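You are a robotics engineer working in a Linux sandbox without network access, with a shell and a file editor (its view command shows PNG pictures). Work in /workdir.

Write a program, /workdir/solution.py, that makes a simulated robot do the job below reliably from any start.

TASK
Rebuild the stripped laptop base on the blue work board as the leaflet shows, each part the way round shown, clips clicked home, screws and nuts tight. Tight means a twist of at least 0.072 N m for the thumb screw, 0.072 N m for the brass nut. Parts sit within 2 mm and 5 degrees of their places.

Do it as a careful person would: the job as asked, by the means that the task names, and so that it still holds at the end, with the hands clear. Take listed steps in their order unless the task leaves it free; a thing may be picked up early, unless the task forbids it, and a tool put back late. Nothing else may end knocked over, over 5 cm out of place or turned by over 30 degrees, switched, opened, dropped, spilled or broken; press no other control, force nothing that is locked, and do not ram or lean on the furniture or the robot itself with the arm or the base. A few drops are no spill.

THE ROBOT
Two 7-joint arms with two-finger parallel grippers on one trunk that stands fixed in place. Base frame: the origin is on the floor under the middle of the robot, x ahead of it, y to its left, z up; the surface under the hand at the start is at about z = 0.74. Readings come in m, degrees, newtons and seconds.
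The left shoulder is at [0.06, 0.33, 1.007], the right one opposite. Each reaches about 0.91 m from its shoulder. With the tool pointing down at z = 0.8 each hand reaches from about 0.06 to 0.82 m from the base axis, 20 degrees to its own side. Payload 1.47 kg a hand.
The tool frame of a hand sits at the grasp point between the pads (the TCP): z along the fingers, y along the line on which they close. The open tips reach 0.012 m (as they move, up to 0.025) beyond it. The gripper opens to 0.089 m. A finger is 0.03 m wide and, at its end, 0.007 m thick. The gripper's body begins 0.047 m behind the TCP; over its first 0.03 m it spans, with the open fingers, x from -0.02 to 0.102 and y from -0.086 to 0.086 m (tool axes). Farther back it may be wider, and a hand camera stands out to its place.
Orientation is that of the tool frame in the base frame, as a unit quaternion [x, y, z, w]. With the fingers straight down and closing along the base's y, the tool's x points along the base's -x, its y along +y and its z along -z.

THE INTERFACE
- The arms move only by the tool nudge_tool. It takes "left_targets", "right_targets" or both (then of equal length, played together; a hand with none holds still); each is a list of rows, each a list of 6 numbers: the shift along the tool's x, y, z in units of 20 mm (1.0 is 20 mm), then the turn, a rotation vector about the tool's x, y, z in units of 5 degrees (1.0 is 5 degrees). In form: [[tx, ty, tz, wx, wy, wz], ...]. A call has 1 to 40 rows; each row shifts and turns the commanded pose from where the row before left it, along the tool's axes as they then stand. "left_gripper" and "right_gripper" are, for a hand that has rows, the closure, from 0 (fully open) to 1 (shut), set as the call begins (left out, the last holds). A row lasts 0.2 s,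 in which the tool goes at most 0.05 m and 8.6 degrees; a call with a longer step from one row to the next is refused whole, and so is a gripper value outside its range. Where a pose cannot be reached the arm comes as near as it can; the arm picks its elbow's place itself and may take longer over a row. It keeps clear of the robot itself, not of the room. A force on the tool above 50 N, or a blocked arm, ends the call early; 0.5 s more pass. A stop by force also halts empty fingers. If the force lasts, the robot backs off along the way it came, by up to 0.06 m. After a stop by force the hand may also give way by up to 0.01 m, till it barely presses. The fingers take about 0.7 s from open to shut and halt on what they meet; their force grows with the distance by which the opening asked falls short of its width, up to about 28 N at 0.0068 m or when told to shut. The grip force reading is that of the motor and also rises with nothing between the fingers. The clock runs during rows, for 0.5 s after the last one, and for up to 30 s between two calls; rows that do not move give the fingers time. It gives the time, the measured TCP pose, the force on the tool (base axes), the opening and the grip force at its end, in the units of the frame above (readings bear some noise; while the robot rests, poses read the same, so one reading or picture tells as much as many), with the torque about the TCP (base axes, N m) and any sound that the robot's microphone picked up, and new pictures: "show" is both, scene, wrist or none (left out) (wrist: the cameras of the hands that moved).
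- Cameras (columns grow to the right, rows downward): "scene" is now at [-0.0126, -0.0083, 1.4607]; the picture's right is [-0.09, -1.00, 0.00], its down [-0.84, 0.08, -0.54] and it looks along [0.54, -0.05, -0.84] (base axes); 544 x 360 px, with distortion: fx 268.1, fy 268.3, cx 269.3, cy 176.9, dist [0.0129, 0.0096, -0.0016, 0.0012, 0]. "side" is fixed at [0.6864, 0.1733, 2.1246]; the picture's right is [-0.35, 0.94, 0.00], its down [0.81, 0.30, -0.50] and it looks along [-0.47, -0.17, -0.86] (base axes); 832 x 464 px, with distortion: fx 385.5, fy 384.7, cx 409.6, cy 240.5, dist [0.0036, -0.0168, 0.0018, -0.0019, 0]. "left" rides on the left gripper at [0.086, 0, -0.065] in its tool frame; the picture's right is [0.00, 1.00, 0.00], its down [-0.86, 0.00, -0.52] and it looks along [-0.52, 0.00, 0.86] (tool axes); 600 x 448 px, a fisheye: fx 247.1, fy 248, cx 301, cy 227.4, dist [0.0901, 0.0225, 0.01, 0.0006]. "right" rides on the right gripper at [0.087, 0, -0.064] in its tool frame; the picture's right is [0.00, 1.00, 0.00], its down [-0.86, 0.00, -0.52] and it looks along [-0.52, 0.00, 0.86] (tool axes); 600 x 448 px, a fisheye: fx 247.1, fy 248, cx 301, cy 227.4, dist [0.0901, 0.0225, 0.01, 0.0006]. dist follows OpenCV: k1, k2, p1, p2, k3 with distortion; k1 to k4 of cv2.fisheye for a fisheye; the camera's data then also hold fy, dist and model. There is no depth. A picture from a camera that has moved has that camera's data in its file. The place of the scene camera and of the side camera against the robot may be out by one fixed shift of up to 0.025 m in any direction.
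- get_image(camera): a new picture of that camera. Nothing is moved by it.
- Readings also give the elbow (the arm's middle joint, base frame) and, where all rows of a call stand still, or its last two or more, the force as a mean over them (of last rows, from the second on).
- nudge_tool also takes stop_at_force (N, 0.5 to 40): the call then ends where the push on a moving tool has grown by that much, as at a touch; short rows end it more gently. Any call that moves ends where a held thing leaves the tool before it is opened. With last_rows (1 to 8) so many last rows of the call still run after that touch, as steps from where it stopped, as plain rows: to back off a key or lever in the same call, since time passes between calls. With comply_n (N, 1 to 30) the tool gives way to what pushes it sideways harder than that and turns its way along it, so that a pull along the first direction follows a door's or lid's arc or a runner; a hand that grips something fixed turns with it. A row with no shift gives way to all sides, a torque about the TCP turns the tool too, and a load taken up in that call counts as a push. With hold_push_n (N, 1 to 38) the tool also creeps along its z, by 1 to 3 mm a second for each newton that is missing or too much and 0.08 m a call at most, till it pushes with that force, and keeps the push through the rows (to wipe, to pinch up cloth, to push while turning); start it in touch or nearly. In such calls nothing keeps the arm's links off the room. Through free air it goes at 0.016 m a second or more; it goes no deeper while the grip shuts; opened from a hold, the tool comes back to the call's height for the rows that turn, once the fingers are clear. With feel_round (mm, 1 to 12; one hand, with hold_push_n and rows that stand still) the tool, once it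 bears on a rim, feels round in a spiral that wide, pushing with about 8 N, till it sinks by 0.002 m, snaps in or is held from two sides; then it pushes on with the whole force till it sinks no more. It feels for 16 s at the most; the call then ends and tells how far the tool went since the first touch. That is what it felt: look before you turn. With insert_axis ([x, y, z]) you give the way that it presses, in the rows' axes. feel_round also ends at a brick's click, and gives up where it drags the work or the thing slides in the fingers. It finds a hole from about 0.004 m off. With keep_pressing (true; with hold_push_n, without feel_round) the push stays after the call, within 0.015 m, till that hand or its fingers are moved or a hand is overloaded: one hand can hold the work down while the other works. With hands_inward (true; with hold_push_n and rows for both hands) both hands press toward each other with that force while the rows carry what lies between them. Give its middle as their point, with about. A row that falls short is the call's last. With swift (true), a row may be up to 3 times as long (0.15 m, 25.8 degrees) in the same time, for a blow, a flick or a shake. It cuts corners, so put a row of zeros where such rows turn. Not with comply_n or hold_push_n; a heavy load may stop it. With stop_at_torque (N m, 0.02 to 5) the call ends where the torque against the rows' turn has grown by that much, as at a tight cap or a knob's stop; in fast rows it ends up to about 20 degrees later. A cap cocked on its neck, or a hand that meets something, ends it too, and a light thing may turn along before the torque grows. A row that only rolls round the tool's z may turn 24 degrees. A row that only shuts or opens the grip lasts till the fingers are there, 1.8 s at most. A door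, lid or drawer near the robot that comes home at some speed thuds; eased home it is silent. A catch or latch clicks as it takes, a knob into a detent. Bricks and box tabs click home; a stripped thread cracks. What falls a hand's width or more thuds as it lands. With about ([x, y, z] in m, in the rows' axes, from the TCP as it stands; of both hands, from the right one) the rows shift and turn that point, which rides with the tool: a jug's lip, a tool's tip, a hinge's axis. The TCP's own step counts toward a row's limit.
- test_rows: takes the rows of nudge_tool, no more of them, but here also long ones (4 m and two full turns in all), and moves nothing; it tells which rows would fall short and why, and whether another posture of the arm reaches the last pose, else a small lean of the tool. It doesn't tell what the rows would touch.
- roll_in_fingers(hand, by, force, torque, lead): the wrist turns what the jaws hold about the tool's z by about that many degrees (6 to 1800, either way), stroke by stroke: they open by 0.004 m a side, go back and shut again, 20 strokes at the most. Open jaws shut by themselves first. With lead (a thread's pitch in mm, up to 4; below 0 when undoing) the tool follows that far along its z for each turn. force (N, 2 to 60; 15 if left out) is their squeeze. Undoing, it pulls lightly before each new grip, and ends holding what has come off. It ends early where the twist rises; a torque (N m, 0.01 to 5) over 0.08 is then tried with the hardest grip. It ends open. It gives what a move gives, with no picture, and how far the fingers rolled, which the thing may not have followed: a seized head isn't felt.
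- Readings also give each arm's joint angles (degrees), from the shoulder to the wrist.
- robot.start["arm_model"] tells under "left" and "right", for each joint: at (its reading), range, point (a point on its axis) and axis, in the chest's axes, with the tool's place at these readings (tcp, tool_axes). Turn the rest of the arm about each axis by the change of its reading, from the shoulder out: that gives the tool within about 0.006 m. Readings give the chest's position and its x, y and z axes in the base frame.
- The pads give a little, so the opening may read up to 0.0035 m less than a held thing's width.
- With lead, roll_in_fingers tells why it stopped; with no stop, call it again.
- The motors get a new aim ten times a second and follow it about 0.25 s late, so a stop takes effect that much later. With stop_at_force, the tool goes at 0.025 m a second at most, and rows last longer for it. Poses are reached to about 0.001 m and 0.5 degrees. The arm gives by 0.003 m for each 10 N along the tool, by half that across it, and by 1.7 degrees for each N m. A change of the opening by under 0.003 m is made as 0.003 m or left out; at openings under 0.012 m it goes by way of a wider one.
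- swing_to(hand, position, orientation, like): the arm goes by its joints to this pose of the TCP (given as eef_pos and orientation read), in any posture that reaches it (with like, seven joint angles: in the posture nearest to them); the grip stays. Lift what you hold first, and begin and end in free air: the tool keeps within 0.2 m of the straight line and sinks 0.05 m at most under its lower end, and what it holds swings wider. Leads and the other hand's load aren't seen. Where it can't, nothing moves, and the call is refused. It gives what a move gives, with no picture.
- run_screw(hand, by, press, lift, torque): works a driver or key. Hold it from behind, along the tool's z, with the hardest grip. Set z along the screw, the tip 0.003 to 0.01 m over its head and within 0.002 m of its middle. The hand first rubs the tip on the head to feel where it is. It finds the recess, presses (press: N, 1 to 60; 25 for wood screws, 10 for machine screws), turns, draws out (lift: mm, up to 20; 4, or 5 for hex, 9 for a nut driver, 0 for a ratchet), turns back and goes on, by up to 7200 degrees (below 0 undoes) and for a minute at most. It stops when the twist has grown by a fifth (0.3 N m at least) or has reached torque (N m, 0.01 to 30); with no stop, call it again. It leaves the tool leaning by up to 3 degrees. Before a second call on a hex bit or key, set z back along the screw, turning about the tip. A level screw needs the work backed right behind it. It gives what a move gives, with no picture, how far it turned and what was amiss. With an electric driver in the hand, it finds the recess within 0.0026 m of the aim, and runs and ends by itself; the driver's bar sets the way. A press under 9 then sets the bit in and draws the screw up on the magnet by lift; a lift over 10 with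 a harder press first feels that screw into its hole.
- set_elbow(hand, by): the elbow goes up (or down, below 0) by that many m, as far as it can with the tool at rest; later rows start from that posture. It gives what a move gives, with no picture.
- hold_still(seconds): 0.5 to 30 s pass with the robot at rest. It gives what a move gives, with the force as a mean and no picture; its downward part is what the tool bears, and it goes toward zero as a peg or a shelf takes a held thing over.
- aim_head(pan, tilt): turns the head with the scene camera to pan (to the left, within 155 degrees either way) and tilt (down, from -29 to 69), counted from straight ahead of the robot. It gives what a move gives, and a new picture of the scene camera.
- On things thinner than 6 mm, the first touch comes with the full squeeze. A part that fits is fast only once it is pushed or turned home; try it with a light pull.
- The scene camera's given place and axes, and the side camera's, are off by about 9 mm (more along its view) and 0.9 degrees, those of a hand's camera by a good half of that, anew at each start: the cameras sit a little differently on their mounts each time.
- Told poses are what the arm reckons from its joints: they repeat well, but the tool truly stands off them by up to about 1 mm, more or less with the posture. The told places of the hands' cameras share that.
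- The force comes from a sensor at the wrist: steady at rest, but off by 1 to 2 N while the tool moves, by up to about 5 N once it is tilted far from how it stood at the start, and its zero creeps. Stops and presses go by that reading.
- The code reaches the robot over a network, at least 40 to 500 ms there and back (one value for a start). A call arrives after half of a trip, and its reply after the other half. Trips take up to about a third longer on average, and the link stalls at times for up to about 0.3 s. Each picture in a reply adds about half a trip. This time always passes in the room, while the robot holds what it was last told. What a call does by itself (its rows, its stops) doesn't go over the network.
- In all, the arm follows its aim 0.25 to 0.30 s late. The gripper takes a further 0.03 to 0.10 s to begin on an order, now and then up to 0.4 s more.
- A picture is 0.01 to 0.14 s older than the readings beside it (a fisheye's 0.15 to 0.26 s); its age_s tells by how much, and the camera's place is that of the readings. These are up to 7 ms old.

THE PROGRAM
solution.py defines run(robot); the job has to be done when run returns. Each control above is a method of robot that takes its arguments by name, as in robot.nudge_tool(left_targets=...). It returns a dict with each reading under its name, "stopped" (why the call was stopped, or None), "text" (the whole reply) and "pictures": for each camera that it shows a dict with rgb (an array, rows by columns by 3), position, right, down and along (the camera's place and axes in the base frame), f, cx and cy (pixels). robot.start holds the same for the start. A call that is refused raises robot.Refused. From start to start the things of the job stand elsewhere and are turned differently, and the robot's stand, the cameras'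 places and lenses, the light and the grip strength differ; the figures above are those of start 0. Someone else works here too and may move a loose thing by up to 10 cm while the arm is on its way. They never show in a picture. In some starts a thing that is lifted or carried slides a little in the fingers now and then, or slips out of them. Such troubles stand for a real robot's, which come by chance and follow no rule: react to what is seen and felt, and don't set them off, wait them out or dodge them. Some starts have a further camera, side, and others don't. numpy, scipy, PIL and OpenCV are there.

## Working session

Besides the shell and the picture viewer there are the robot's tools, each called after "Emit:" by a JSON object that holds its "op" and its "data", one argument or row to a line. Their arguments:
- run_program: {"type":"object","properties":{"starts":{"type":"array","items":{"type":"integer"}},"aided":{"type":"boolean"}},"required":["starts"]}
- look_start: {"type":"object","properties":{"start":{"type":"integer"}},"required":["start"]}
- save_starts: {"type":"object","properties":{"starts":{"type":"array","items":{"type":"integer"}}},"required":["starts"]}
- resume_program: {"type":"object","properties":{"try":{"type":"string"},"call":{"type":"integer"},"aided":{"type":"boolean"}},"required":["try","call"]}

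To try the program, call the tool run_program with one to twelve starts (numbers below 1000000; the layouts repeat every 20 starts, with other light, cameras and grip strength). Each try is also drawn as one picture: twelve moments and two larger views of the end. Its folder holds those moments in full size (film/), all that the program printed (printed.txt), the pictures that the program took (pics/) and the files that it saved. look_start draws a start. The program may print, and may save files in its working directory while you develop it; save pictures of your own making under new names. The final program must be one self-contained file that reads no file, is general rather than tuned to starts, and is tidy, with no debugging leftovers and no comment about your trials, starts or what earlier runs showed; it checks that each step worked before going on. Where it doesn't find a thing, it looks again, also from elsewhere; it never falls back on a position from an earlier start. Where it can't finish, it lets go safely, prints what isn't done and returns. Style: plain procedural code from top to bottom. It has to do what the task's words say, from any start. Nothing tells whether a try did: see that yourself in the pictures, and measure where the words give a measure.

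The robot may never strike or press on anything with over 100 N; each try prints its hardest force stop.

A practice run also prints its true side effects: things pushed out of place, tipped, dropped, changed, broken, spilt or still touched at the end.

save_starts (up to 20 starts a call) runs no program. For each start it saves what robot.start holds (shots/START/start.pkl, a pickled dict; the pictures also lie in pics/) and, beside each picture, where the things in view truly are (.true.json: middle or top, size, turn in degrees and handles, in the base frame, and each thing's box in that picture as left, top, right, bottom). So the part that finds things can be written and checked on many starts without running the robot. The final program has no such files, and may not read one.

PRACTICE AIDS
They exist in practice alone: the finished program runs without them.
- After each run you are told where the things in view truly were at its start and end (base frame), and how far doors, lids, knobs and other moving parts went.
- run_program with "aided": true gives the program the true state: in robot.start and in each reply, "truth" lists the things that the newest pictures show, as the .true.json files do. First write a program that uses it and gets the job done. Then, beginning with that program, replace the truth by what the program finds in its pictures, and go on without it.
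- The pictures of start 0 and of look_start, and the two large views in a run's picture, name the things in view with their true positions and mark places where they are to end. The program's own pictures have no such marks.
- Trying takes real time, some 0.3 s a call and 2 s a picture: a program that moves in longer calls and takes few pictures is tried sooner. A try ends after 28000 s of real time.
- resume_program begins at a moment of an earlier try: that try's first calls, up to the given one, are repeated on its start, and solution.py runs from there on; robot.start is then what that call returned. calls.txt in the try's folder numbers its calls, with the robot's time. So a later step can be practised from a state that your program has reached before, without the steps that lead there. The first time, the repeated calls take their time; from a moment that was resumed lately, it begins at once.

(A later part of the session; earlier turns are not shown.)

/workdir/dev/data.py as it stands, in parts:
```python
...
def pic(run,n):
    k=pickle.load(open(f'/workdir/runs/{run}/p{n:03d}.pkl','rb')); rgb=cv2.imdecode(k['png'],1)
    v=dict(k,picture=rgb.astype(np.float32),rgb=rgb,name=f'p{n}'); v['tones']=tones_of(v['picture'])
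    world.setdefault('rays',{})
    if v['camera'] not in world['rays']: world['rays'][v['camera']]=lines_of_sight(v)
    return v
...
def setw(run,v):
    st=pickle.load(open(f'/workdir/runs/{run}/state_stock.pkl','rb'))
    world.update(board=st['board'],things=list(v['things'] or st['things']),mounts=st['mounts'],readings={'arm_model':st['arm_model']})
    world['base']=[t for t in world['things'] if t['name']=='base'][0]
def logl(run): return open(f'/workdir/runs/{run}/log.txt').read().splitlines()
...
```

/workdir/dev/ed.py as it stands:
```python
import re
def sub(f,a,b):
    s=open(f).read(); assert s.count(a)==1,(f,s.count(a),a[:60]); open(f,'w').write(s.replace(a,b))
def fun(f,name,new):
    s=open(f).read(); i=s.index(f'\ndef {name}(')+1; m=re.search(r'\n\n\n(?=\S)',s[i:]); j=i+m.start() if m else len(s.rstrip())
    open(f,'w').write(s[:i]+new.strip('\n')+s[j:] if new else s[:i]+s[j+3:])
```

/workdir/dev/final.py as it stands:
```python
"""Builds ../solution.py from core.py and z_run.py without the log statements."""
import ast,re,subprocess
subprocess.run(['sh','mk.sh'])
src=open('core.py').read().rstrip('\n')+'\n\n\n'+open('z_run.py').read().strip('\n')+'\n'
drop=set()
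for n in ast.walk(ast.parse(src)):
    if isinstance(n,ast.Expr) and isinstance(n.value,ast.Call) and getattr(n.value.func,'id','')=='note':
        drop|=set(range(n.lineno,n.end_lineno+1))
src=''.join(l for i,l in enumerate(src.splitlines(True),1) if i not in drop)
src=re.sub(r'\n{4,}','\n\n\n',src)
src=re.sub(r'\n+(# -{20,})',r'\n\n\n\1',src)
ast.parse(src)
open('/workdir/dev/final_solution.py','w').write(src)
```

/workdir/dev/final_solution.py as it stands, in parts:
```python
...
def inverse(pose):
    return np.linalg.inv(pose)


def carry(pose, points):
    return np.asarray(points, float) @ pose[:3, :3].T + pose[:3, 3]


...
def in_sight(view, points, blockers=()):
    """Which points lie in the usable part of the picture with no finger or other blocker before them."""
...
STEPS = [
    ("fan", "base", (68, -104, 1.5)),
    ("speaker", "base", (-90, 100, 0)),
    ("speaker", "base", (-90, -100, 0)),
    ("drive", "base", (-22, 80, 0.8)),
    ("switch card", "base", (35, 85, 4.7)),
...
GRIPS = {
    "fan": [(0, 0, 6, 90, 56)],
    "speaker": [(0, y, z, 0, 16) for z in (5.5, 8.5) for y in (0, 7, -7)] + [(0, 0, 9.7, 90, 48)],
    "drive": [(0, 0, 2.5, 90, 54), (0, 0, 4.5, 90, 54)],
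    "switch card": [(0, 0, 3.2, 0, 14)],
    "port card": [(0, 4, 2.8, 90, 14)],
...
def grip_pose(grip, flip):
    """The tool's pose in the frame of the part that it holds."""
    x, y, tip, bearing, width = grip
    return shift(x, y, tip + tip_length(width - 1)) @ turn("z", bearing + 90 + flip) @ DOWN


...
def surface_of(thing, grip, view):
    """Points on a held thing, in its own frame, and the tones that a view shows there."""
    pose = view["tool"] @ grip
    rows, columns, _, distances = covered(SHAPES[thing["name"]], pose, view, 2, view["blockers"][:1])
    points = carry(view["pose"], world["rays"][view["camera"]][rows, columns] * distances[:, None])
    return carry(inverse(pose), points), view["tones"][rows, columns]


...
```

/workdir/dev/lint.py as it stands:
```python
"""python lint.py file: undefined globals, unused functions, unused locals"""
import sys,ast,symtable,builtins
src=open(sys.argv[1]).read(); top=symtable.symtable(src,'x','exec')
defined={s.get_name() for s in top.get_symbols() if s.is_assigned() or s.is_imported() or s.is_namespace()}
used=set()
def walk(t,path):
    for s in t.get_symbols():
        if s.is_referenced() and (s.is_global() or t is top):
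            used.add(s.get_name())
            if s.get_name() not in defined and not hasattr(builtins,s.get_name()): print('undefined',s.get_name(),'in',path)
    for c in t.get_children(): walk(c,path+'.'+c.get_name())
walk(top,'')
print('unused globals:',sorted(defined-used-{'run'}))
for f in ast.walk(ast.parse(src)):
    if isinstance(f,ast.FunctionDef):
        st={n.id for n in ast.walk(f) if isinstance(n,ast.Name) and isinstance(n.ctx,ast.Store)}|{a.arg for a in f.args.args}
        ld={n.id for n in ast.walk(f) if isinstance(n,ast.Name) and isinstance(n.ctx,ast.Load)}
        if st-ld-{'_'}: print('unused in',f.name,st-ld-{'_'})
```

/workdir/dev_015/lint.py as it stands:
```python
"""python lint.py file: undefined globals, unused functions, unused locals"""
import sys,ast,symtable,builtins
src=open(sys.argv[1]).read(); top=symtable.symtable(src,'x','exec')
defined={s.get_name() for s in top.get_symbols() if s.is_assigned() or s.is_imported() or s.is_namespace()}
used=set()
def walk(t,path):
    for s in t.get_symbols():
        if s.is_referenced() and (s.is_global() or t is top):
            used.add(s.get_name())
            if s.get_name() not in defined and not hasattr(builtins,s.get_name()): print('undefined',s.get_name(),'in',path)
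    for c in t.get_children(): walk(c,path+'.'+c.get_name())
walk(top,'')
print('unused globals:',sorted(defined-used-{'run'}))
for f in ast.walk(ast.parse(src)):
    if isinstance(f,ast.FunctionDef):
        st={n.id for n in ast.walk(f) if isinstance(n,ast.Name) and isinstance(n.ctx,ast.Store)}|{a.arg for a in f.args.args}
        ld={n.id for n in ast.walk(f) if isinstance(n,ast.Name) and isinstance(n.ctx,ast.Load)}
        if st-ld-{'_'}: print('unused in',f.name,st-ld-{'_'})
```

```bash
cd /workdir/dev; cat p5_look.py
```

```text
# ---------------------------------------------------------------- looking for things

def lines_of_sight(view):
    """The direction in which each pixel looks, in the camera's axes."""
    angles = np.radians(np.arange(0, 88 if view["model"] == "fisheye" else 60, 0.25))
    ahead = np.c_[np.sin(angles), 0 * angles, np.cos(angles)]
    radii = (project({**view, "pose": np.eye(4)}, ahead)[:, 0] - view["cx"]) / view["f"]
    rows, columns = np.indices(view["picture"].shape[:2])
    x, y = (columns - view["cx"]) / view["f"], (rows - view["cy"]) / view["fy"]
    radius = np.hypot(x, y) + 1e-9
    angle = np.interp(radius, radii, angles)
    return np.dstack([x / radius * np.sin(angle), y / radius * np.sin(angle), np.cos(angle)]).astype(np.float32)


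def colour_density(tones, colours):
    table = COLOUR_TABLE[colours]
    return density(tones, table[..., :3], table[..., 3:])


def ground_density(tones):
    """How usual each pixel's tones are for bare board or table, going by the pixels round it."""
    coarse = cv2.medianBlur(np.clip(tones[::4, ::4] * 64 + 128.5, 0, 255).astype(np.uint8), 13)
    coarse = (coarse.astype(np.float32) - 128) / 64
    grounds = [COLOUR_NAMES.index(c) for c in ("board", "table")]
    likes = [np.clip(2.5 * likeness(coarse, c) - 0.5, 0, 1).astype(np.float32) for c in grounds]
    total = np.ones(tones.shape[:2], np.float32)
    for ground, like in zip(grounds, likes):
        weight = cv2.GaussianBlur(like, (0, 0), 1.5)
        local = cv2.GaussianBlur(coarse * like[..., None], (0, 0), 1.5) / (weight[..., None] + 1e-6)
        local, weight, other = (cv2.resize(image, tones.shape[1::-1]) for image in (local, weight, 1 - np.maximum(*likes)))
        lit = density(tones, local, np.float32([0.08, 0.05, 0.03]))
        shaded = density(tones, local - np.float32([0.2, 0, 0]), np.float32([0.16, 0.06, 0.03]))
        total += np.minimum(4 * weight, 1) * (0.7 * lit + 0.2 * shaded) + 0.4 * other * colour_density(tones, ground)
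    return total


def make_view(camera, picture):
    view = {key: picture[key] for key in ("f", "fy", "cx", "cy", "dist", "model")}
    view.update(camera=camera, pose=shift(*1000 * np.array(picture["position"])), blockers=[], picture=picture["rgb"].astype(np.float32))
    view["pose"][:3, :3] = np.array([picture["right"], picture["down"], picture["along"]]).T
    view["tones"] = tones_of(view["picture"])
    if camera in HANDS:
        view["tool"] = tool_pose(camera)
        view["pose"] = view["tool"] @ world["mounts"].setdefault(camera, inverse(view["tool"]) @ view["pose"])
        view["blockers"] = [(fingers(gap_of(camera), 0.6), view["tool"])]
    if camera not in world["rays"]:
        world["rays"][camera] = lines_of_sight(view)
    return view


def look(camera):
    return make_view(camera, ask("get_image", camera=camera)["pictures"][camera])


def level_of_board():
    return world["board"]["pose"][2, 3] - 3


def heights_under(points, things):
    """The top of the table, the board or whichever of these things stands under each point."""
    tops = np.full(len(points), level_of_board() - 8)
    eye = points.mean(0) + [0, 0, 1e5]
    for thing in [world["board"], *things]:
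        back = inverse(thing["pose"])
        shares = cast(solids_of(thing), carry(back, eye), carry(back, points))[1]
        hit = np.isfinite(shares)
        tops[hit] = np.maximum(tops[hit], eye[2] + shares[hit] * (points[hit, 2] - eye[2]))
    return tops


def terrain(things, points, margins):
    """For each margin, a function that gives the highest top that near to very many points, among the given ones, at once.

    With a margin below 0 it gives the lowest top."""
    flat = points[..., :2].reshape(-1, 2)
    low, high = flat.min(0) - max(margins) - 3, flat.max(0) + max(margins) + 3
    step = max(0.7, math.sqrt(np.prod(high - low) / 1.2e5))
    grid = np.indices(np.ceil((high - low) / step).astype(int) + 1)
    tops = heights_under(np.c_[low + step * grid.reshape(2, -1).T, np.zeros(grid[0].size)], things).reshape(grid[0].shape)

    def lookup(margin):
        reach = cv2.getStructuringElement(cv2.MORPH_ELLIPSE, (2 * round(abs(margin) / step) + 1,) * 2)
        image = cv2.dilate(tops, reach) if margin > 0 else cv2.erode(tops, reach)
        return lambda spots: image[tuple(np.clip(np.rint((spots[..., i] - low[i]) / step).astype(int), 0, image.shape[i] - 1) for i in (0, 1))]

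    return [lookup(margin) for margin in margins]


def highest_near(points, things, margin):
    return terrain(things, points, [margin])[0](points)


def built():
    return [thing for thing in world["things"] if thing.get("fitted")]


@functools.cache
def skin(name):
    """Points all over a thing's surface, the way that each faces with its share of the area as length, and their colours."""
    corners, parts = corners_of(SHAPES[name]), []
    low, size = corners.min(0), np.ptp(corners, axis=0)
    step = math.sqrt(size @ np.roll(size, 1) / (400 if name == "heat sink" else 110))
    for normal in np.r_[np.eye(3), -np.eye(3)]:
        counts = np.where(normal, 1, np.ceil(size / step)).astype(int)
        cells = low + size * (np.indices(counts).reshape(3, -1).T + 0.5) / counts
        eye = cells.mean(0) + 1e5 * normal
        colours, shares = cast(SHAPES[name], eye, cells)
        hit = np.isfinite(shares)
        area = np.prod(np.where(normal, 1, size / counts))
        parts.append((eye + shares[hit, None] * (cells[hit] - eye), np.tile(area * normal, (hit.sum(), 1)), colours[hit]))
    points, faces, colours = (np.concatenate(column) for column in zip(*parts))
    return points, faces * 3 / np.abs(faces).sum(), colours


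def centre_of(thing):
    return carry(thing["pose"], skin(thing["name"])[0].mean(0))


def clearances(name, pose, margin):
    """Points of a thing as offsets from its middle, and how far each is over the ground if the outline is widened by a margin."""
    points = np.r_[corners_of(SHAPES[name], pose), carry(pose, skin(name)[0])]
    offsets = points - middle_of(name, pose)
    return offsets, points[:, 2] - heights_under(points + margin * unit(offsets * [1, 1, 0]), built())


def tottering(offsets, gaps):
    """How far a thing could still sink, or tip over to some side."""
    ways = np.array([turn("z", bearing)[:2, 0] for bearing in range(0, 360, 45)])
    return np.max([np.where(offsets[..., :2] @ way > -1.5, gaps, np.inf).min(-1) for way in ways], 0)


def unrest(name, pose):
    """How far a thing at this pose is from lying at rest on the ground."""
    return max(-clearances(name, pose, -2)[1].min(), tottering(*clearances(name, pose, 2)), 0)


def board_before(name, pose):
    """The board as a blocker, if a thing reaches down behind its edge."""
    low = name in SMALL and corners_of(SHAPES[name], pose)[:, 2].min() < level_of_board() - 4
    return [(SHAPES["board"], shift(0, 0, -0.5) @ world["board"]["pose"])] if low else []


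def covered(solids, pose, view, step=1, blockers=()):
    """The rows and columns of the pixels that a shape covers, with its colours and distances there."""
    height, width = view["tones"].shape[:2]
    pixels = project(view, corners_of(solids, pose))
    margin = 2 + 0.1 * np.ptp(pixels, axis=0).max()
    low = np.maximum(pixels.min(0) - margin, 0).astype(int) // step * step
    high = np.maximum(np.minimum(pixels.max(0) + margin, [width, height]).astype(int), low)
    rows, columns = (grid.ravel() for grid in np.mgrid[low[1]:high[1]:step, low[0]:high[0]:step])
    camera = inverse(pose) @ view["pose"]
    colours, distances = cast(solids, camera[:3, 3], carry(camera, world["rays"][view["camera"]][rows, columns]))
    hit = np.isfinite(distances)
    for others, place in blockers:
        camera = inverse(place) @ view["pose"]
        hit &= distances < cast(others, camera[:3, 3], carry(camera, world["rays"][view["camera"]][rows, columns]))[1]
    return rows[hit], columns[hit], colours[hit], distances[hit]


def usual_of(view):
    """For each pixel, how well it is explained without a further thing; 0 where the view shows nothing of use."""
    if "usual" not in view:
        view["usual"] = ground_density(view["tones"])
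        rays = world["rays"][view["camera"]][::4, ::4]
        seen = in_sight(view, carry(view["pose"], 400 * rays.reshape(-1, 3))).reshape(rays.shape[:2])
        view["usual"] *= cv2.resize(seen.astype(np.uint8), view["usual"].shape[::-1], interpolation=cv2.INTER_NEAREST)
    return view["usual"]


def explain(things, view, sure):
    """Marks known things in a view, so that they are not taken for others. The surer, the less may lie on them."""
    usual = usual_of(view)
    nearest, shown = np.full(usual.shape, np.inf), np.full(usual.shape, -1)
    for thing in things:
        rows, columns, colours, distances = covered(solids_of(thing), thing["pose"], view, 2)
        front = distances < nearest[rows, columns]
        nearest[rows[front], columns[front]], shown[rows[front], columns[front]] = distances[front], colours[front]
    usual[(cv2.dilate(np.uint8(shown >= 0), np.ones((2, 2))) > 0) & (usual > 0)] = sure
    for colour in np.unique(shown[shown >= 0]):
        mask = (cv2.dilate(np.uint8(shown == colour), np.ones((5, 5))) > 0) & (usual > 0)
        usual[mask] = np.maximum(usual[mask], colour_density(view["tones"][mask], colour) + sure)


def evidence(view, rows, columns, colours):
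    """How much better these pixels suit the given colours than what is expected there anyway."""
    usual = usual_of(view)[rows, columns]
    return np.clip(np.log((colour_density(view["tones"][rows, columns], colours) + 0.3) / (usual + 1e-3)), -3, 3) * (usual > 0)


def pixels_at(view, points):
    height, width = view["tones"].shape[:2]
    pixels = np.rint(project(view, points)).astype(int)
    return np.clip(pixels[..., 1], 0, height - 1), np.clip(pixels[..., 0], 0, width - 1)


def stencil(name, lie):
    """A lying thing seen from above: points with their colours and weights. Those round its rim weigh against it."""
    solids = shape_of(name, lie)
    corners = corners_of(solids, lie)
    lie = shift(*-middle_of(name, lie)[:2], -corners[:, 2].min()) @ lie
    low, high = corners_of(solids, lie).min(0), corners_of(solids, lie).max(0)
    step = math.sqrt(np.prod(high[:2] - low[:2]) / {"heat sink": 500, "base": 400}.get(name, 40 + 1.2 * max(high - low)))
    x, y = np.meshgrid(*[np.arange(-2.5 * step, h - l + 3 * step, step) + l for l, h in zip(low[:2], high[:2])])
    floor, eye = np.c_[x.ravel(), y.ravel(), 0 * x.ravel()], np.array([0, 0, 5000.0])
    colours, shares = cast(solids, carry(inverse(lie), eye), carry(inverse(lie), floor))
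    inside = np.isfinite(shares)
    away = cv2.distanceTransform((~inside).reshape(x.shape).astype(np.uint8), cv2.DIST_L2, 3).ravel()
    rim = (away > 1.5) & (away < 2.5) if step < 3 else (away > 0) & (away < 1.5)
    floor[:, 2] = np.where(inside, 5000 * (1 - shares), high[2] / 2)
    counts = np.bincount(colours[inside])
    weights = counts[colours[inside]] ** -0.4
    return {"lie": lie, "points": np.r_[floor[inside], floor[rim]], "size": np.sort(high[:2] - low[:2]),
            "colours": np.r_[colours[inside], np.full(rim.sum(), counts.argmax())],
            "weights": np.r_[weights / weights.sum(), np.full(rim.sum(), -1.4 / rim.sum())]}


def rate_places(pattern, places, view, level):
    """How well a stencil suits a view at each place, given as x, y and yaw."""
    cos, sin = np.cos(np.radians(places[:, 2:])), np.sin(np.radians(places[:, 2:]))
    x, y, z = pattern["points"].T
    points = np.stack([places[:, :1] + cos * x - sin * y, places[:, 1:2] + sin * x + cos * y, level + z + 0 * cos], -1)
    marks = evidence(view, *pixels_at(view, points), pattern["colours"])
    return np.where(pattern["weights"] < 0, np.maximum(marks, 0), marks) @ pattern["weights"]


def view_costs(views, points):
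    """For each view and point, a figure that is low where the point is seen from near and from above."""
    costs = []
    for view in views:
        lines = view["pose"][:3, 3] - points
        seen = usual_of(view)[pixels_at(view, points)] > 0
        for dx, dy in ((15, 15), (15, -15), (-15, 15), (-15, -15)):
            seen = seen * (1 - 0.2 * (usual_of(view)[pixels_at(view, points + [dx, dy, 0])] == 0))
        costs.append(np.sum(lines ** 2, 1) / np.maximum(lines[:, 2], 1) / (seen + 1e-6))
    return np.array(costs)


def best_apart(name, rated_places, size, count, variety):
    """The best-rated places, each a rating, a place and a view: up to variety of them, turned differently, at any one spot."""
    chosen = []
    for item in sorted(rated_places, key=lambda item: -item[0]):
        near = [place for _, place, _ in chosen if math.dist(place[:2], item[1][:2]) < 5 + 0.55 * size]
        if len(chosen) < count and len(near) < variety and all(abs(wrap(place[2] - item[1][2], PERIODS.get(name, 360))) > 55 for place in near):
            chosen.append(item)
    return chosen


def candidates(name, views, centre, extent, level, count, variety=2):
    """The likeliest rough poses of a thing that lies at about this level, within an extent of the centre.

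    For each way of lying it gives up to count poses, and up to variety of them at any one spot."""
    poses = []
    for lie in LIES.get(name, [np.eye(4)]) + FALLEN_LIES.get(name, []) * world["upset"]:
        pattern = stencil(name, lie)
        step = min(max(2.5, pattern["size"][0] / 6), 6 if name == "heat sink" else 30)
        steps = np.array([step, step, min(30, math.degrees(2.2 * step / pattern["size"][1]))])
        x, y = np.meshgrid(*[np.arange(-e, e + step / 2, step) + c for c, e in zip(centre, extent)])
        points = np.c_[x.ravel(), y.ravel(), np.full(x.size, level + 5)]
        costs = view_costs(views, points)
        found, refined = [], []
        for number, view in enumerate(views):
            mine = points[(costs.argmin(0) == number) & (costs.min(0) < 1e4)]
            spots = mine[:, None] + np.array([(u, v, 0) for u in (-1, 0, 1) for v in (-1, 0, 1)]) * step * 1.2
            marks = np.max([evidence(view, *pixels_at(view, spots), c) for c in set(pattern["colours"])], 0)
            mine = mine[np.mean(marks > -0.3, 1) > 0.4]
            places = np.array([(*point[:2], yaw) for point in mine for yaw in np.arange(0, 360, steps[2])]).reshape(-1, 3)
            if len(places):
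                ratings = np.concatenate([rate_places(pattern, places[i:i + 2000], view, level) for i in range(0, len(places), 2000)])
                found += [(ratings[i], places[i], view) for i in np.argsort(-ratings)[:1000] if ratings[i] > -0.6]
        for rating, place, view in best_apart(name, found, pattern["size"][1], 3 * count + 3, variety + 1):
            for share in 0.5 ** np.arange(1, math.log2(step) + 1):
                trials = place + share * steps * (np.indices((5, 5, 3)).reshape(3, -1).T - [2, 2, 1])
                ratings = rate_places(pattern, trials, view, level)
                rating, place = ratings.max(), trials[ratings.argmax()]
            refined.append((rating, place, view))
        for _, place, _ in best_apart(name, refined, pattern["size"][1], count, variety):
            poses.append(shift(*place[:2], level) @ turn("z", place[2]) @ pattern["lie"])
    return poses


def tumbled(thing, views, count):
    """The likeliest poses of a thing that lies any way up near its last known place, by random trials that are bettered round by round."""
    name, centre = thing["name"], centre_of(thing)
    points, faces, colours = skin(name)
    middle, random = points.mean(0), np.random.default_rng(0)
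    points, radius = points - middle, np.linalg.norm(points - middle, axis=1).max()
    grounds = terrain(all_but(thing), centre + np.array([[1], [-1]]) * (25 + 1.5 * radius), [-1.5, 1.5])
    kinds, colours = np.unique(colours, return_inverse=True)
    maps = [np.array([cv2.GaussianBlur(evidence(view, slice(None), slice(None), kind), (0, 0), 1.2) for kind in kinds]) for view in views]

    def judge(turns, places):
        offsets = points @ turns.transpose(0, 2, 1)
        spots = offsets + places[:, None]
        places[:, 2] = (grounds[0](spots) - offsets[..., 2]).max(1)
        spots = offsets + places[:, None]
        rating = -0.12 * np.clip(tottering(offsets, spots[..., 2] - grounds[1](spots)) - 1, 0, 6)
        for view, marks in zip(views, maps):
            facing = np.maximum(np.einsum("nij,ni->nj", turns, unit(view["pose"][:3, 3] - places)) @ faces.T, 0)
            rating += np.sum(facing * marks[(colours, *pixels_at(view, spots))], 1) / len(views)
        return rating

    turns = (Rotation.from_rotvec(random.uniform(0, 2 * math.pi, (8000, 1)) * [0, 0, 1])
             * Rotation.from_rotvec(random.normal(0, 0.2, (8000, 3)))).as_matrix()
    turns = np.r_[turns[:5000], turns[5000:] @ turn("x", 180)[:3, :3], Rotation.random(12000, random).as_matrix()]
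    places = centre + random.normal(0, 4 + 0.15 * radius, (len(turns), 3))
    ratings = np.concatenate([judge(turns[i:i + 2000], places[i:i + 2000]) for i in range(0, len(turns), 2000)])
    best = np.argsort(-ratings)[:200]
    turns, places, ratings = turns[best], places[best], ratings[best]
    for spread in np.geomspace(1, 0.15, 50):
        new_turns = Rotation.from_rotvec(random.normal(0, 0.15 * spread, places.shape)).as_matrix() @ turns
        new_places = places + random.normal(0, (1.5 + 0.05 * radius) * spread, places.shape)
        new_ratings = judge(new_turns, new_places)
        better = new_ratings > ratings
        turns[better], places[better], ratings[better] = new_turns[better], new_places[better], new_ratings[better]
    poses = []
    for i in np.argsort(-ratings):
        pose = shift(*places[i] - turns[i] @ middle)
        pose[:3, :3] = turns[i]
        alike = [close(pose, other, 4, 180 if name in ROUND else 18) and pose[:3, 2] @ other[:3, 2] > 0.95 for other in poses]
        if len(poses) < count and not any(alike):
            poses.append(pose)
    return poses


def best_views(name, pose, views, count):
    costs = view_costs(views, middle_of(name, pose)[None])[:, 0]
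    return [views[i] for i in np.argsort(costs)[:count] if costs[i] < 2.2 * costs.min()]


def suitability(name, pose, views):
    """How well the colours of the views suit a thing at this pose, less how far its main colour spills over its rim."""
    step = 3 if name in ("base", "mainboard", "battery") else 1
    marks, kinds, spills = [], [], []
    for view in views:
        rows, columns, colours, _ = covered(shape_of(name, pose), pose, view, step, board_before(name, pose))
        seen = usual_of(view)[rows, columns] > 0
        if seen.sum() > 15:
            mask = np.ones(view["usual"].shape, np.uint8)
            mask[rows, columns] = 0
            away = cv2.distanceTransform(mask, cv2.DIST_L2, 3)
            marks.append(evidence(view, rows[seen], columns[seen], colours[seen]))
            kinds.append(colours[seen])
            spills.append(evidence(view, *np.nonzero((away > 1.5 + step) & (away < 4 + step)), np.bincount(colours).argmax()))
    if not marks:
        return -3.0
    kinds = np.concatenate(kinds)
    return float(np.average(np.concatenate(marks), weights=np.bincount(kinds)[kinds] ** -0.4) - np.maximum(np.concatenate(spills), 0).mean())


def brightness_round(pose, view, radii, angles, heights):
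    """A view's brightness at points round a thing's axis; the angles count from the side toward the camera."""
    eye = carry(inverse(pose), view["pose"][:3, 3])
    angles = math.atan2(eye[1], eye[0]) + np.radians(angles)
    points = np.stack(np.broadcast_arrays(radii * np.cos(angles), radii * np.sin(angles), heights), -1)
    return sample(view["tones"], project(view, carry(pose, points)))[..., 0]


def ribbing(pose, view):
    """How clearly a view shows the ribs on the side of a screw's head, from 0 to 1."""
    grey = brightness_round(pose, view, 6.15, np.linspace(-48, 48, 25), np.linspace(3.2, 8.4, 8)[:, None])
    bends = grey[:, 2:-2] - (grey[:, :-4] + grey[:, 4:]) / 2
    return float(np.clip(np.median(np.abs(bends.mean(0))) / (0.03 + np.median(bends.std(0))) - 0.25, 0, 1))


def shows_collar(pose, views):
    """Whether the slanting views show a dark arc on top of a standing nut: its collar, which belongs underneath."""
    slanting = [view for view in views if unit(carry(inverse(pose), view["pose"][:3, 3]))[2] < 0.88]
    profiles = [brightness_round(pose, view, np.arange(2.5, 6, 0.5)[:, None], np.arange(-50, 51, 5), 10).mean(1) for view in slanting]
    return bool(profiles) and np.mean([(grey[0] + grey[-1]) / 2 - grey[2:5].min() for grey in profiles]) > 0.11


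def lacks_plus(pose, views):
    """Whether no view shows the plus sign on the upper face of a cell."""
    greys = [brightness_round(pose, view, np.arange(7)[:, None], np.arange(0, 360, 5), 3.2) for view in views]
    return all(np.median(grey) - grey[:4].min() < 0.2 for grey in greys)


def shows_other_end(pose, views):
    """Whether the views that look at an end of a screw's head show it plain where the thread should be, or the reverse."""
    votes = 0
    for view in views:
        facing = unit(carry(inverse(pose), view["pose"][:3, 3]) - [0, 0, 5.7])[2]
        end = 5.7 + math.copysign(3.9, facing)
        if abs(facing) > 0.4 and in_sight(view, carry(pose, [(0, 0, end)]), board_before("screw", pose))[0]:
            grey = brightness_round(pose, view, np.linspace(0, 3.8, 9)[:, None], np.arange(0, 360, 10), end)
            votes += facing * np.clip(np.ptp(np.percentile(grey, [3, 97])) - 0.36, -0.2, 0.2)
    return votes > 0


def reversed_in(name, pose, views):
    """Whether the views show a screw or a cell the other way round than this pose has it."""
    return shows_other_end(pose, views) if name == "screw" else name == "cell" and lacks_plus(pose, views)


def rated(name, pose, views, spreads, reaches):
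    """Fits a thing to the views and rates the result."""
    pose, agreement = fit(shape_of(name, pose), pose, views, spreads, reaches, blockers=board_before(name, pose))
    rating = suitability(name, pose, views) + 4 * agreement
    if name in SMALL:
        rating -= 0.2 * np.clip(unrest(name, pose) - 1, 0, 6)
    if name in FALLEN_LIES and pose[2, 2] < -0.5:
        rating -= 0.4
    if name == "screw":
        rating += 2.5 * max(ribbing(pose, view) for view in views) - 1
    return {"name": name, "pose": pose, "rating": rating, "agreement": agreement, "fallen": False}


def sighting_of(name, pose, views):
    """Finds how high a thing lies on the first view's line of sight, and fits it from there."""
    eye = views[0]["pose"][:3, 3] - middle_of(name, pose)
    reach = max(3.5, 2.5 * views[0]["f"] / np.linalg.norm(eye))
    spreads = [3, 3, 3, 6, 6, 6] if len(views) > 1 else [3, 3, 1, 3, 3, 6]
    if name in SMALL:
        drop = level_of_board() - corners_of(SHAPES[name], pose)[:, 2].min()
        rises = {round(rise) for rise in (drop, drop - 8, -clearances(name, pose, -2)[1].min(), 0)}
        lifts = [shift(*eye * rise / eye[2]) @ pose for rise in rises]
        pose = max(lifts, key=lambda lifted: suitability(name, lifted, views) - 0.2 * min(unrest(name, lifted), 7))
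        spreads[2] /= 3
    elif len(views) > 1:
        lifts = [shift(*eye * rise / eye[2]) @ pose for rise in (0, -8, -4, 4, 8, 14)]
        pose = max(lifts, key=lambda lifted: suitability(name, lifted, views[1:]))
    return rated(name, pose, views, spreads, (reach, reach, 2.5, 1.5))


def find(name, views, centre, extent, level, count=4, variety=2):
    """Sightings of a thing, the best first."""
    poses = candidates(name, views, centre, extent, level, count, variety)
    return sorted((sighting_of(name, pose, best_views(name, pose, views, 3)) for pose in poses), key=rating_of, reverse=True)


def rating_of(sighting):
    return sighting["rating"]


def agreement_with(name, pose, view):
    return fit(shape_of(name, pose), pose, [view], [0.3] * 6, (1.5,), blockers=board_before(name, pose))[1]


def laid_flat(name, pose):
    """The pose, turned about the thing's middle till the thing lies level."""
    up = pose[2, :3] * ([1, 1, 0] if name in ROUND and abs(pose[2, 2]) < 0.7 else np.abs(pose[2, :3]) == np.abs(pose[2, :3]).max())
    axis, middle = np.cross(pose[:3, :3] @ unit(up), [0, 0, 1]), middle_of(name, pose)
    return shift(*middle) @ spin(unit(axis) * math.degrees(math.asin(np.linalg.norm(axis)))) @ shift(*-middle) @ pose


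def examine(thing, views):
    """The best sighting of a thing at about its last known place, with all the poses that look alike tried out.

    The view that is most nearly from above shows best which way a screw points."""
    name, known = thing["name"], thing["pose"]
    judges = [max(views, key=lambda view: unit(view["pose"][:3, 3] - known[:3, 3])[2])] if name == "screw" else views
    extent, count = ((22, 22), 3) if thing["fallen"] else ((14, 14), 2)
    poses = [known] + candidates(name, views[:1], middle_of(name, known)[:2], extent, corners_of(SHAPES[name], known)[:, 2].min(), count)
    sightings = [sighting_of(name, pose, judges) for pose in poses]
    if thing["fallen"]:
        sightings += [rated(name, pose, judges, [3, 3, 3, 7, 7, 7], (6, 6, 2.5, 1.5)) for pose in tumbled(thing, views, 14)]
    best = max(sightings, key=rating_of)
    centre = shift(*SHAPES[name][0]["middle"])
    start = (laid_flat(name, best["pose"]) if name == "speaker" else best["pose"]) @ centre
    start = shift(*start[:3, 3]) if name in ROUND else start
    others = [sighting_of(name, start @ change @ inverse(centre), judges) for change in LOOKALIKES.get(name, [turn("z", 180)])]
    best = max([best] + others, key=rating_of)
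    if len(judges) < len(views):
        best = sighting_of(name, best["pose"], views)
    level = rated(name, laid_flat(name, best["pose"]), views, [2, 2, 2 if len(views) > 1 else 0.5, 0.1, 0.1, 4], (3, 2, 1.5))
    note("examined", name, len(views), best["rating"], best["agreement"], best["pose"], "level", level["rating"], level["pose"], sorted([round(o["rating"], 1) for o in others])[-3:])
    if level["rating"] > best["rating"] - (1.5 if name == "cell" and unrest(name, level["pose"]) < 1 else 0.3):
        best = level
    if name in ROUND:
        pose = best["pose"] @ UPENDED[name] if best["pose"][2, 2] < -0.7 else best["pose"]
        if reversed_in(name, pose, views) or name == "nut" and pose[2, 2] > 0.7 and (thing.get("upended") or shows_collar(pose, views)):
            pose = pose @ UPENDED[name]
        best["pose"] = frame(pose[:3, 3], pose[:3, 2], known[:3, 0] + 0.01 * known[:3, 1])
    return best
```

```bash
cd /workdir/dev; grep -n "#" p2_models.py | cut -c1-170; grep -n '"""' p2_models.py | cut -c1-170; sed -n 170,215p p2_models.py
```

```text
1:# ---------------------------------------------------------------- shapes of the things
177:# The ways in which a thing can lie, if there are more than one.
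186:# Further ways in which a thing may come to lie once it has slipped from the fingers.
196:# The turn about its own upright axis after which a thing looks the same again, if less than a full turn.
199:# Turns after which a thing looks much the same, so that they have to be tried out.
210:# What turns a round part upside down in its place.
4:    """A convex solid: an anticlockwise outline raised from z0 to z1. With z0 == z1 it is a print."""
46:    """The mouths of holes that go through a plate."""
63:    """Four angles round the corners of a rectangle."""
223:    """A thing's shape, coloured as the light falls on it at this pose."""
    "sticker": [box(-6.5, 6.5, -45, 45, 0, 0.1, "cream")],
    "foam": [
        box(-11, 11, -45, 45, 0, 9, "pink"),
        *holes([(0, 25), (0, -25)], 1.7, 9)],
}


# The ways in which a thing can lie, if there are more than one.
LIES = {
    "speaker": [np.eye(4), turn("y", 25), turn("y", 90)],
    "jack": [np.eye(4), turn("y", 90), turn("y", -90), turn("x", 90), turn("x", -90), turn("y", 180)],
    "nut": [np.eye(4), turn("y", 90)],
    "screw": [turn("y", 90), turn("x", 180)],
    "heat sink": [np.eye(4), spin([-4, -9, 0]), spin([-7, -16, 0])],
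}

# Further ways in which a thing may come to lie once it has slipped from the fingers.
OVERTURNED = turn("x", 180)
FALLEN_LIES = {
    "speaker": [OVERTURNED], "switch card": [OVERTURNED, turn("y", 97)], "port card": [OVERTURNED, turn("x", -90)],
    "processor": [OVERTURNED], "memory": [OVERTURNED], "radio card": [OVERTURNED],
}

ROUND = ("screw", "nut", "cell")
SMALL = ("screw", "nut", "jack", "speaker")

# The turn about its own upright axis after which a thing looks the same again, if less than a full turn.
PERIODS = {"switch card": 180, "foam": 180, "sticker": 180}

# Turns after which a thing looks much the same, so that they have to be tried out.
QUARTERS = [turn("z", angle) for angle in (90, 180, 270)]
LOOKALIKES = {
    "fan": QUARTERS, "processor": QUARTERS, "radio card": QUARTERS, "switch card": [], "cell": [],
    "heat sink": [spin([8, 0, 0]), spin([-8, 0, 0]), spin([0, 8, 0]), spin([0, -8, 0])],
    "speaker": [turn("y", angle) for angle in (0, 25, -25, 90, -90, 180)] + [shift(0, 0, -8.5) @ turn("y", 180)],
    "jack": [spin(vector) for vector in Rotation.create_group("O").as_rotvec(degrees=True)],
    "screw": [turn("z", angle) @ turn("y", 90) for angle in range(0, 360, 30)] + [turn("x", 180)],
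    "nut": [turn("z", angle) @ turn("y", 90) for angle in range(0, 360, 30)] + [np.eye(4)],
}

# What turns a round part upside down in its place.
UPENDED = {"screw": shift(0, 0, 11.4) @ OVERTURNED, "nut": shift(0, 0, 10) @ OVERTURNED, "cell": shift(0, 0, 3.2) @ OVERTURNED}


def corners_of(solids, pose=np.eye(4)):
    return carry(pose, np.concatenate([solid["corners"] for solid in solids]))
```

```bash
cd /workdir/dev; python - <<'E'
from data import *
import re
for run in ('023_start227','023_start250','023_start161'):
    L=logl(run); step=None
    for l in L:
        if ' STEP ' in l: step=int(l.split()[4])
        if ' in hand ' in l and step in (0,3,7,18):
            n=int(l.split()[1][1:]); v=pic(run,n); setw(run,v); name=STEPS[step][0]
            g=inverse(grip_pose(GRIPS[name][0],0)); out=[]
            for flip in (0,180):
                g=inverse(grip_pose(GRIPS[name][0],flip))
                s=surface_of({'name':name},g,v); out.append((len(s[0]),int(in_sight(v,carry(v['tool']@g,s[0])).sum())))
            print(run,name,out)
E
sed -n '/^def run(/,$p' final_solution.py
```

```text
023_start227 fan [(3273, 3273), (3630, 3630)]
023_start227 drive [(3388, 3388), (3389, 3389)]
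023_start227 mainboard [(11047, 11047), (15604, 15604)]
023_start227 battery [(9726, 9726), (9726, 9726)]
023_start250 fan [(2949, 2949), (3262, 3262)]
023_start250 drive [(3702, 3702), (3702, 3702)]
023_start250 mainboard [(10197, 10197), (14271, 14271)]
023_start250 battery [(10470, 10470), (10470, 10470)]
023_start161 fan [(2638, 2638), (2897, 2897)]
023_start161 drive [(3357, 3357), (3357, 3357)]
023_start161 mainboard [(9297, 9297), (12559, 12559)]
023_start161 battery [(9405, 9405), (9405, 9405)]
def run(robot):
    world.update(robot=robot, readings=dict(robot.start), mounts={}, rays={}, aims={}, failed=[], unreached=[], doubts=[],
                 upset=False, snapped=False, slipped=set())
    steps = list(STEPS)
    if take_stock():
        while steps and do_step(steps[0]):
            steps.pop(0)
    if "board" in world:
        for hand in HANDS:
            park(hand)
    for step in world["doubts"]:
        print(f"A {step[0]} is in its seat, but could not be felt to be tight.")
    print("Not done: " + ", ".join(step[0] for step in steps) if steps else "All parts are fitted.")
```

```bash
cd /workdir/dev; python - <<'E'
from ed import *
sub("z_run.py",'''def run(robot):
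''','''# ---------------------------------------------------------------- the job

def run(robot):
    """Finds everything, fits the parts in order as long as each step works, and takes the hands away."""
''')
E
python final.py; python lint.py final_solution.py; cp final_solution.py ../solution.py; grep -n -i "note(\|truth\|DEV\b\|open(\|pickle\|start [0-9]" ../solution.py; python -c "
import importlib.util,sys
s=importlib.util.spec_from_file_location('s','/workdir/solution.py'); m=importlib.util.module_from_spec(s); s.loader.exec_module(m); print(len(m.STEPS))"; rm -rf ../dev_028; mkdir ../dev_028; cp *.py *.sh ../dev_028/
```

```text
unused globals: []
19
```

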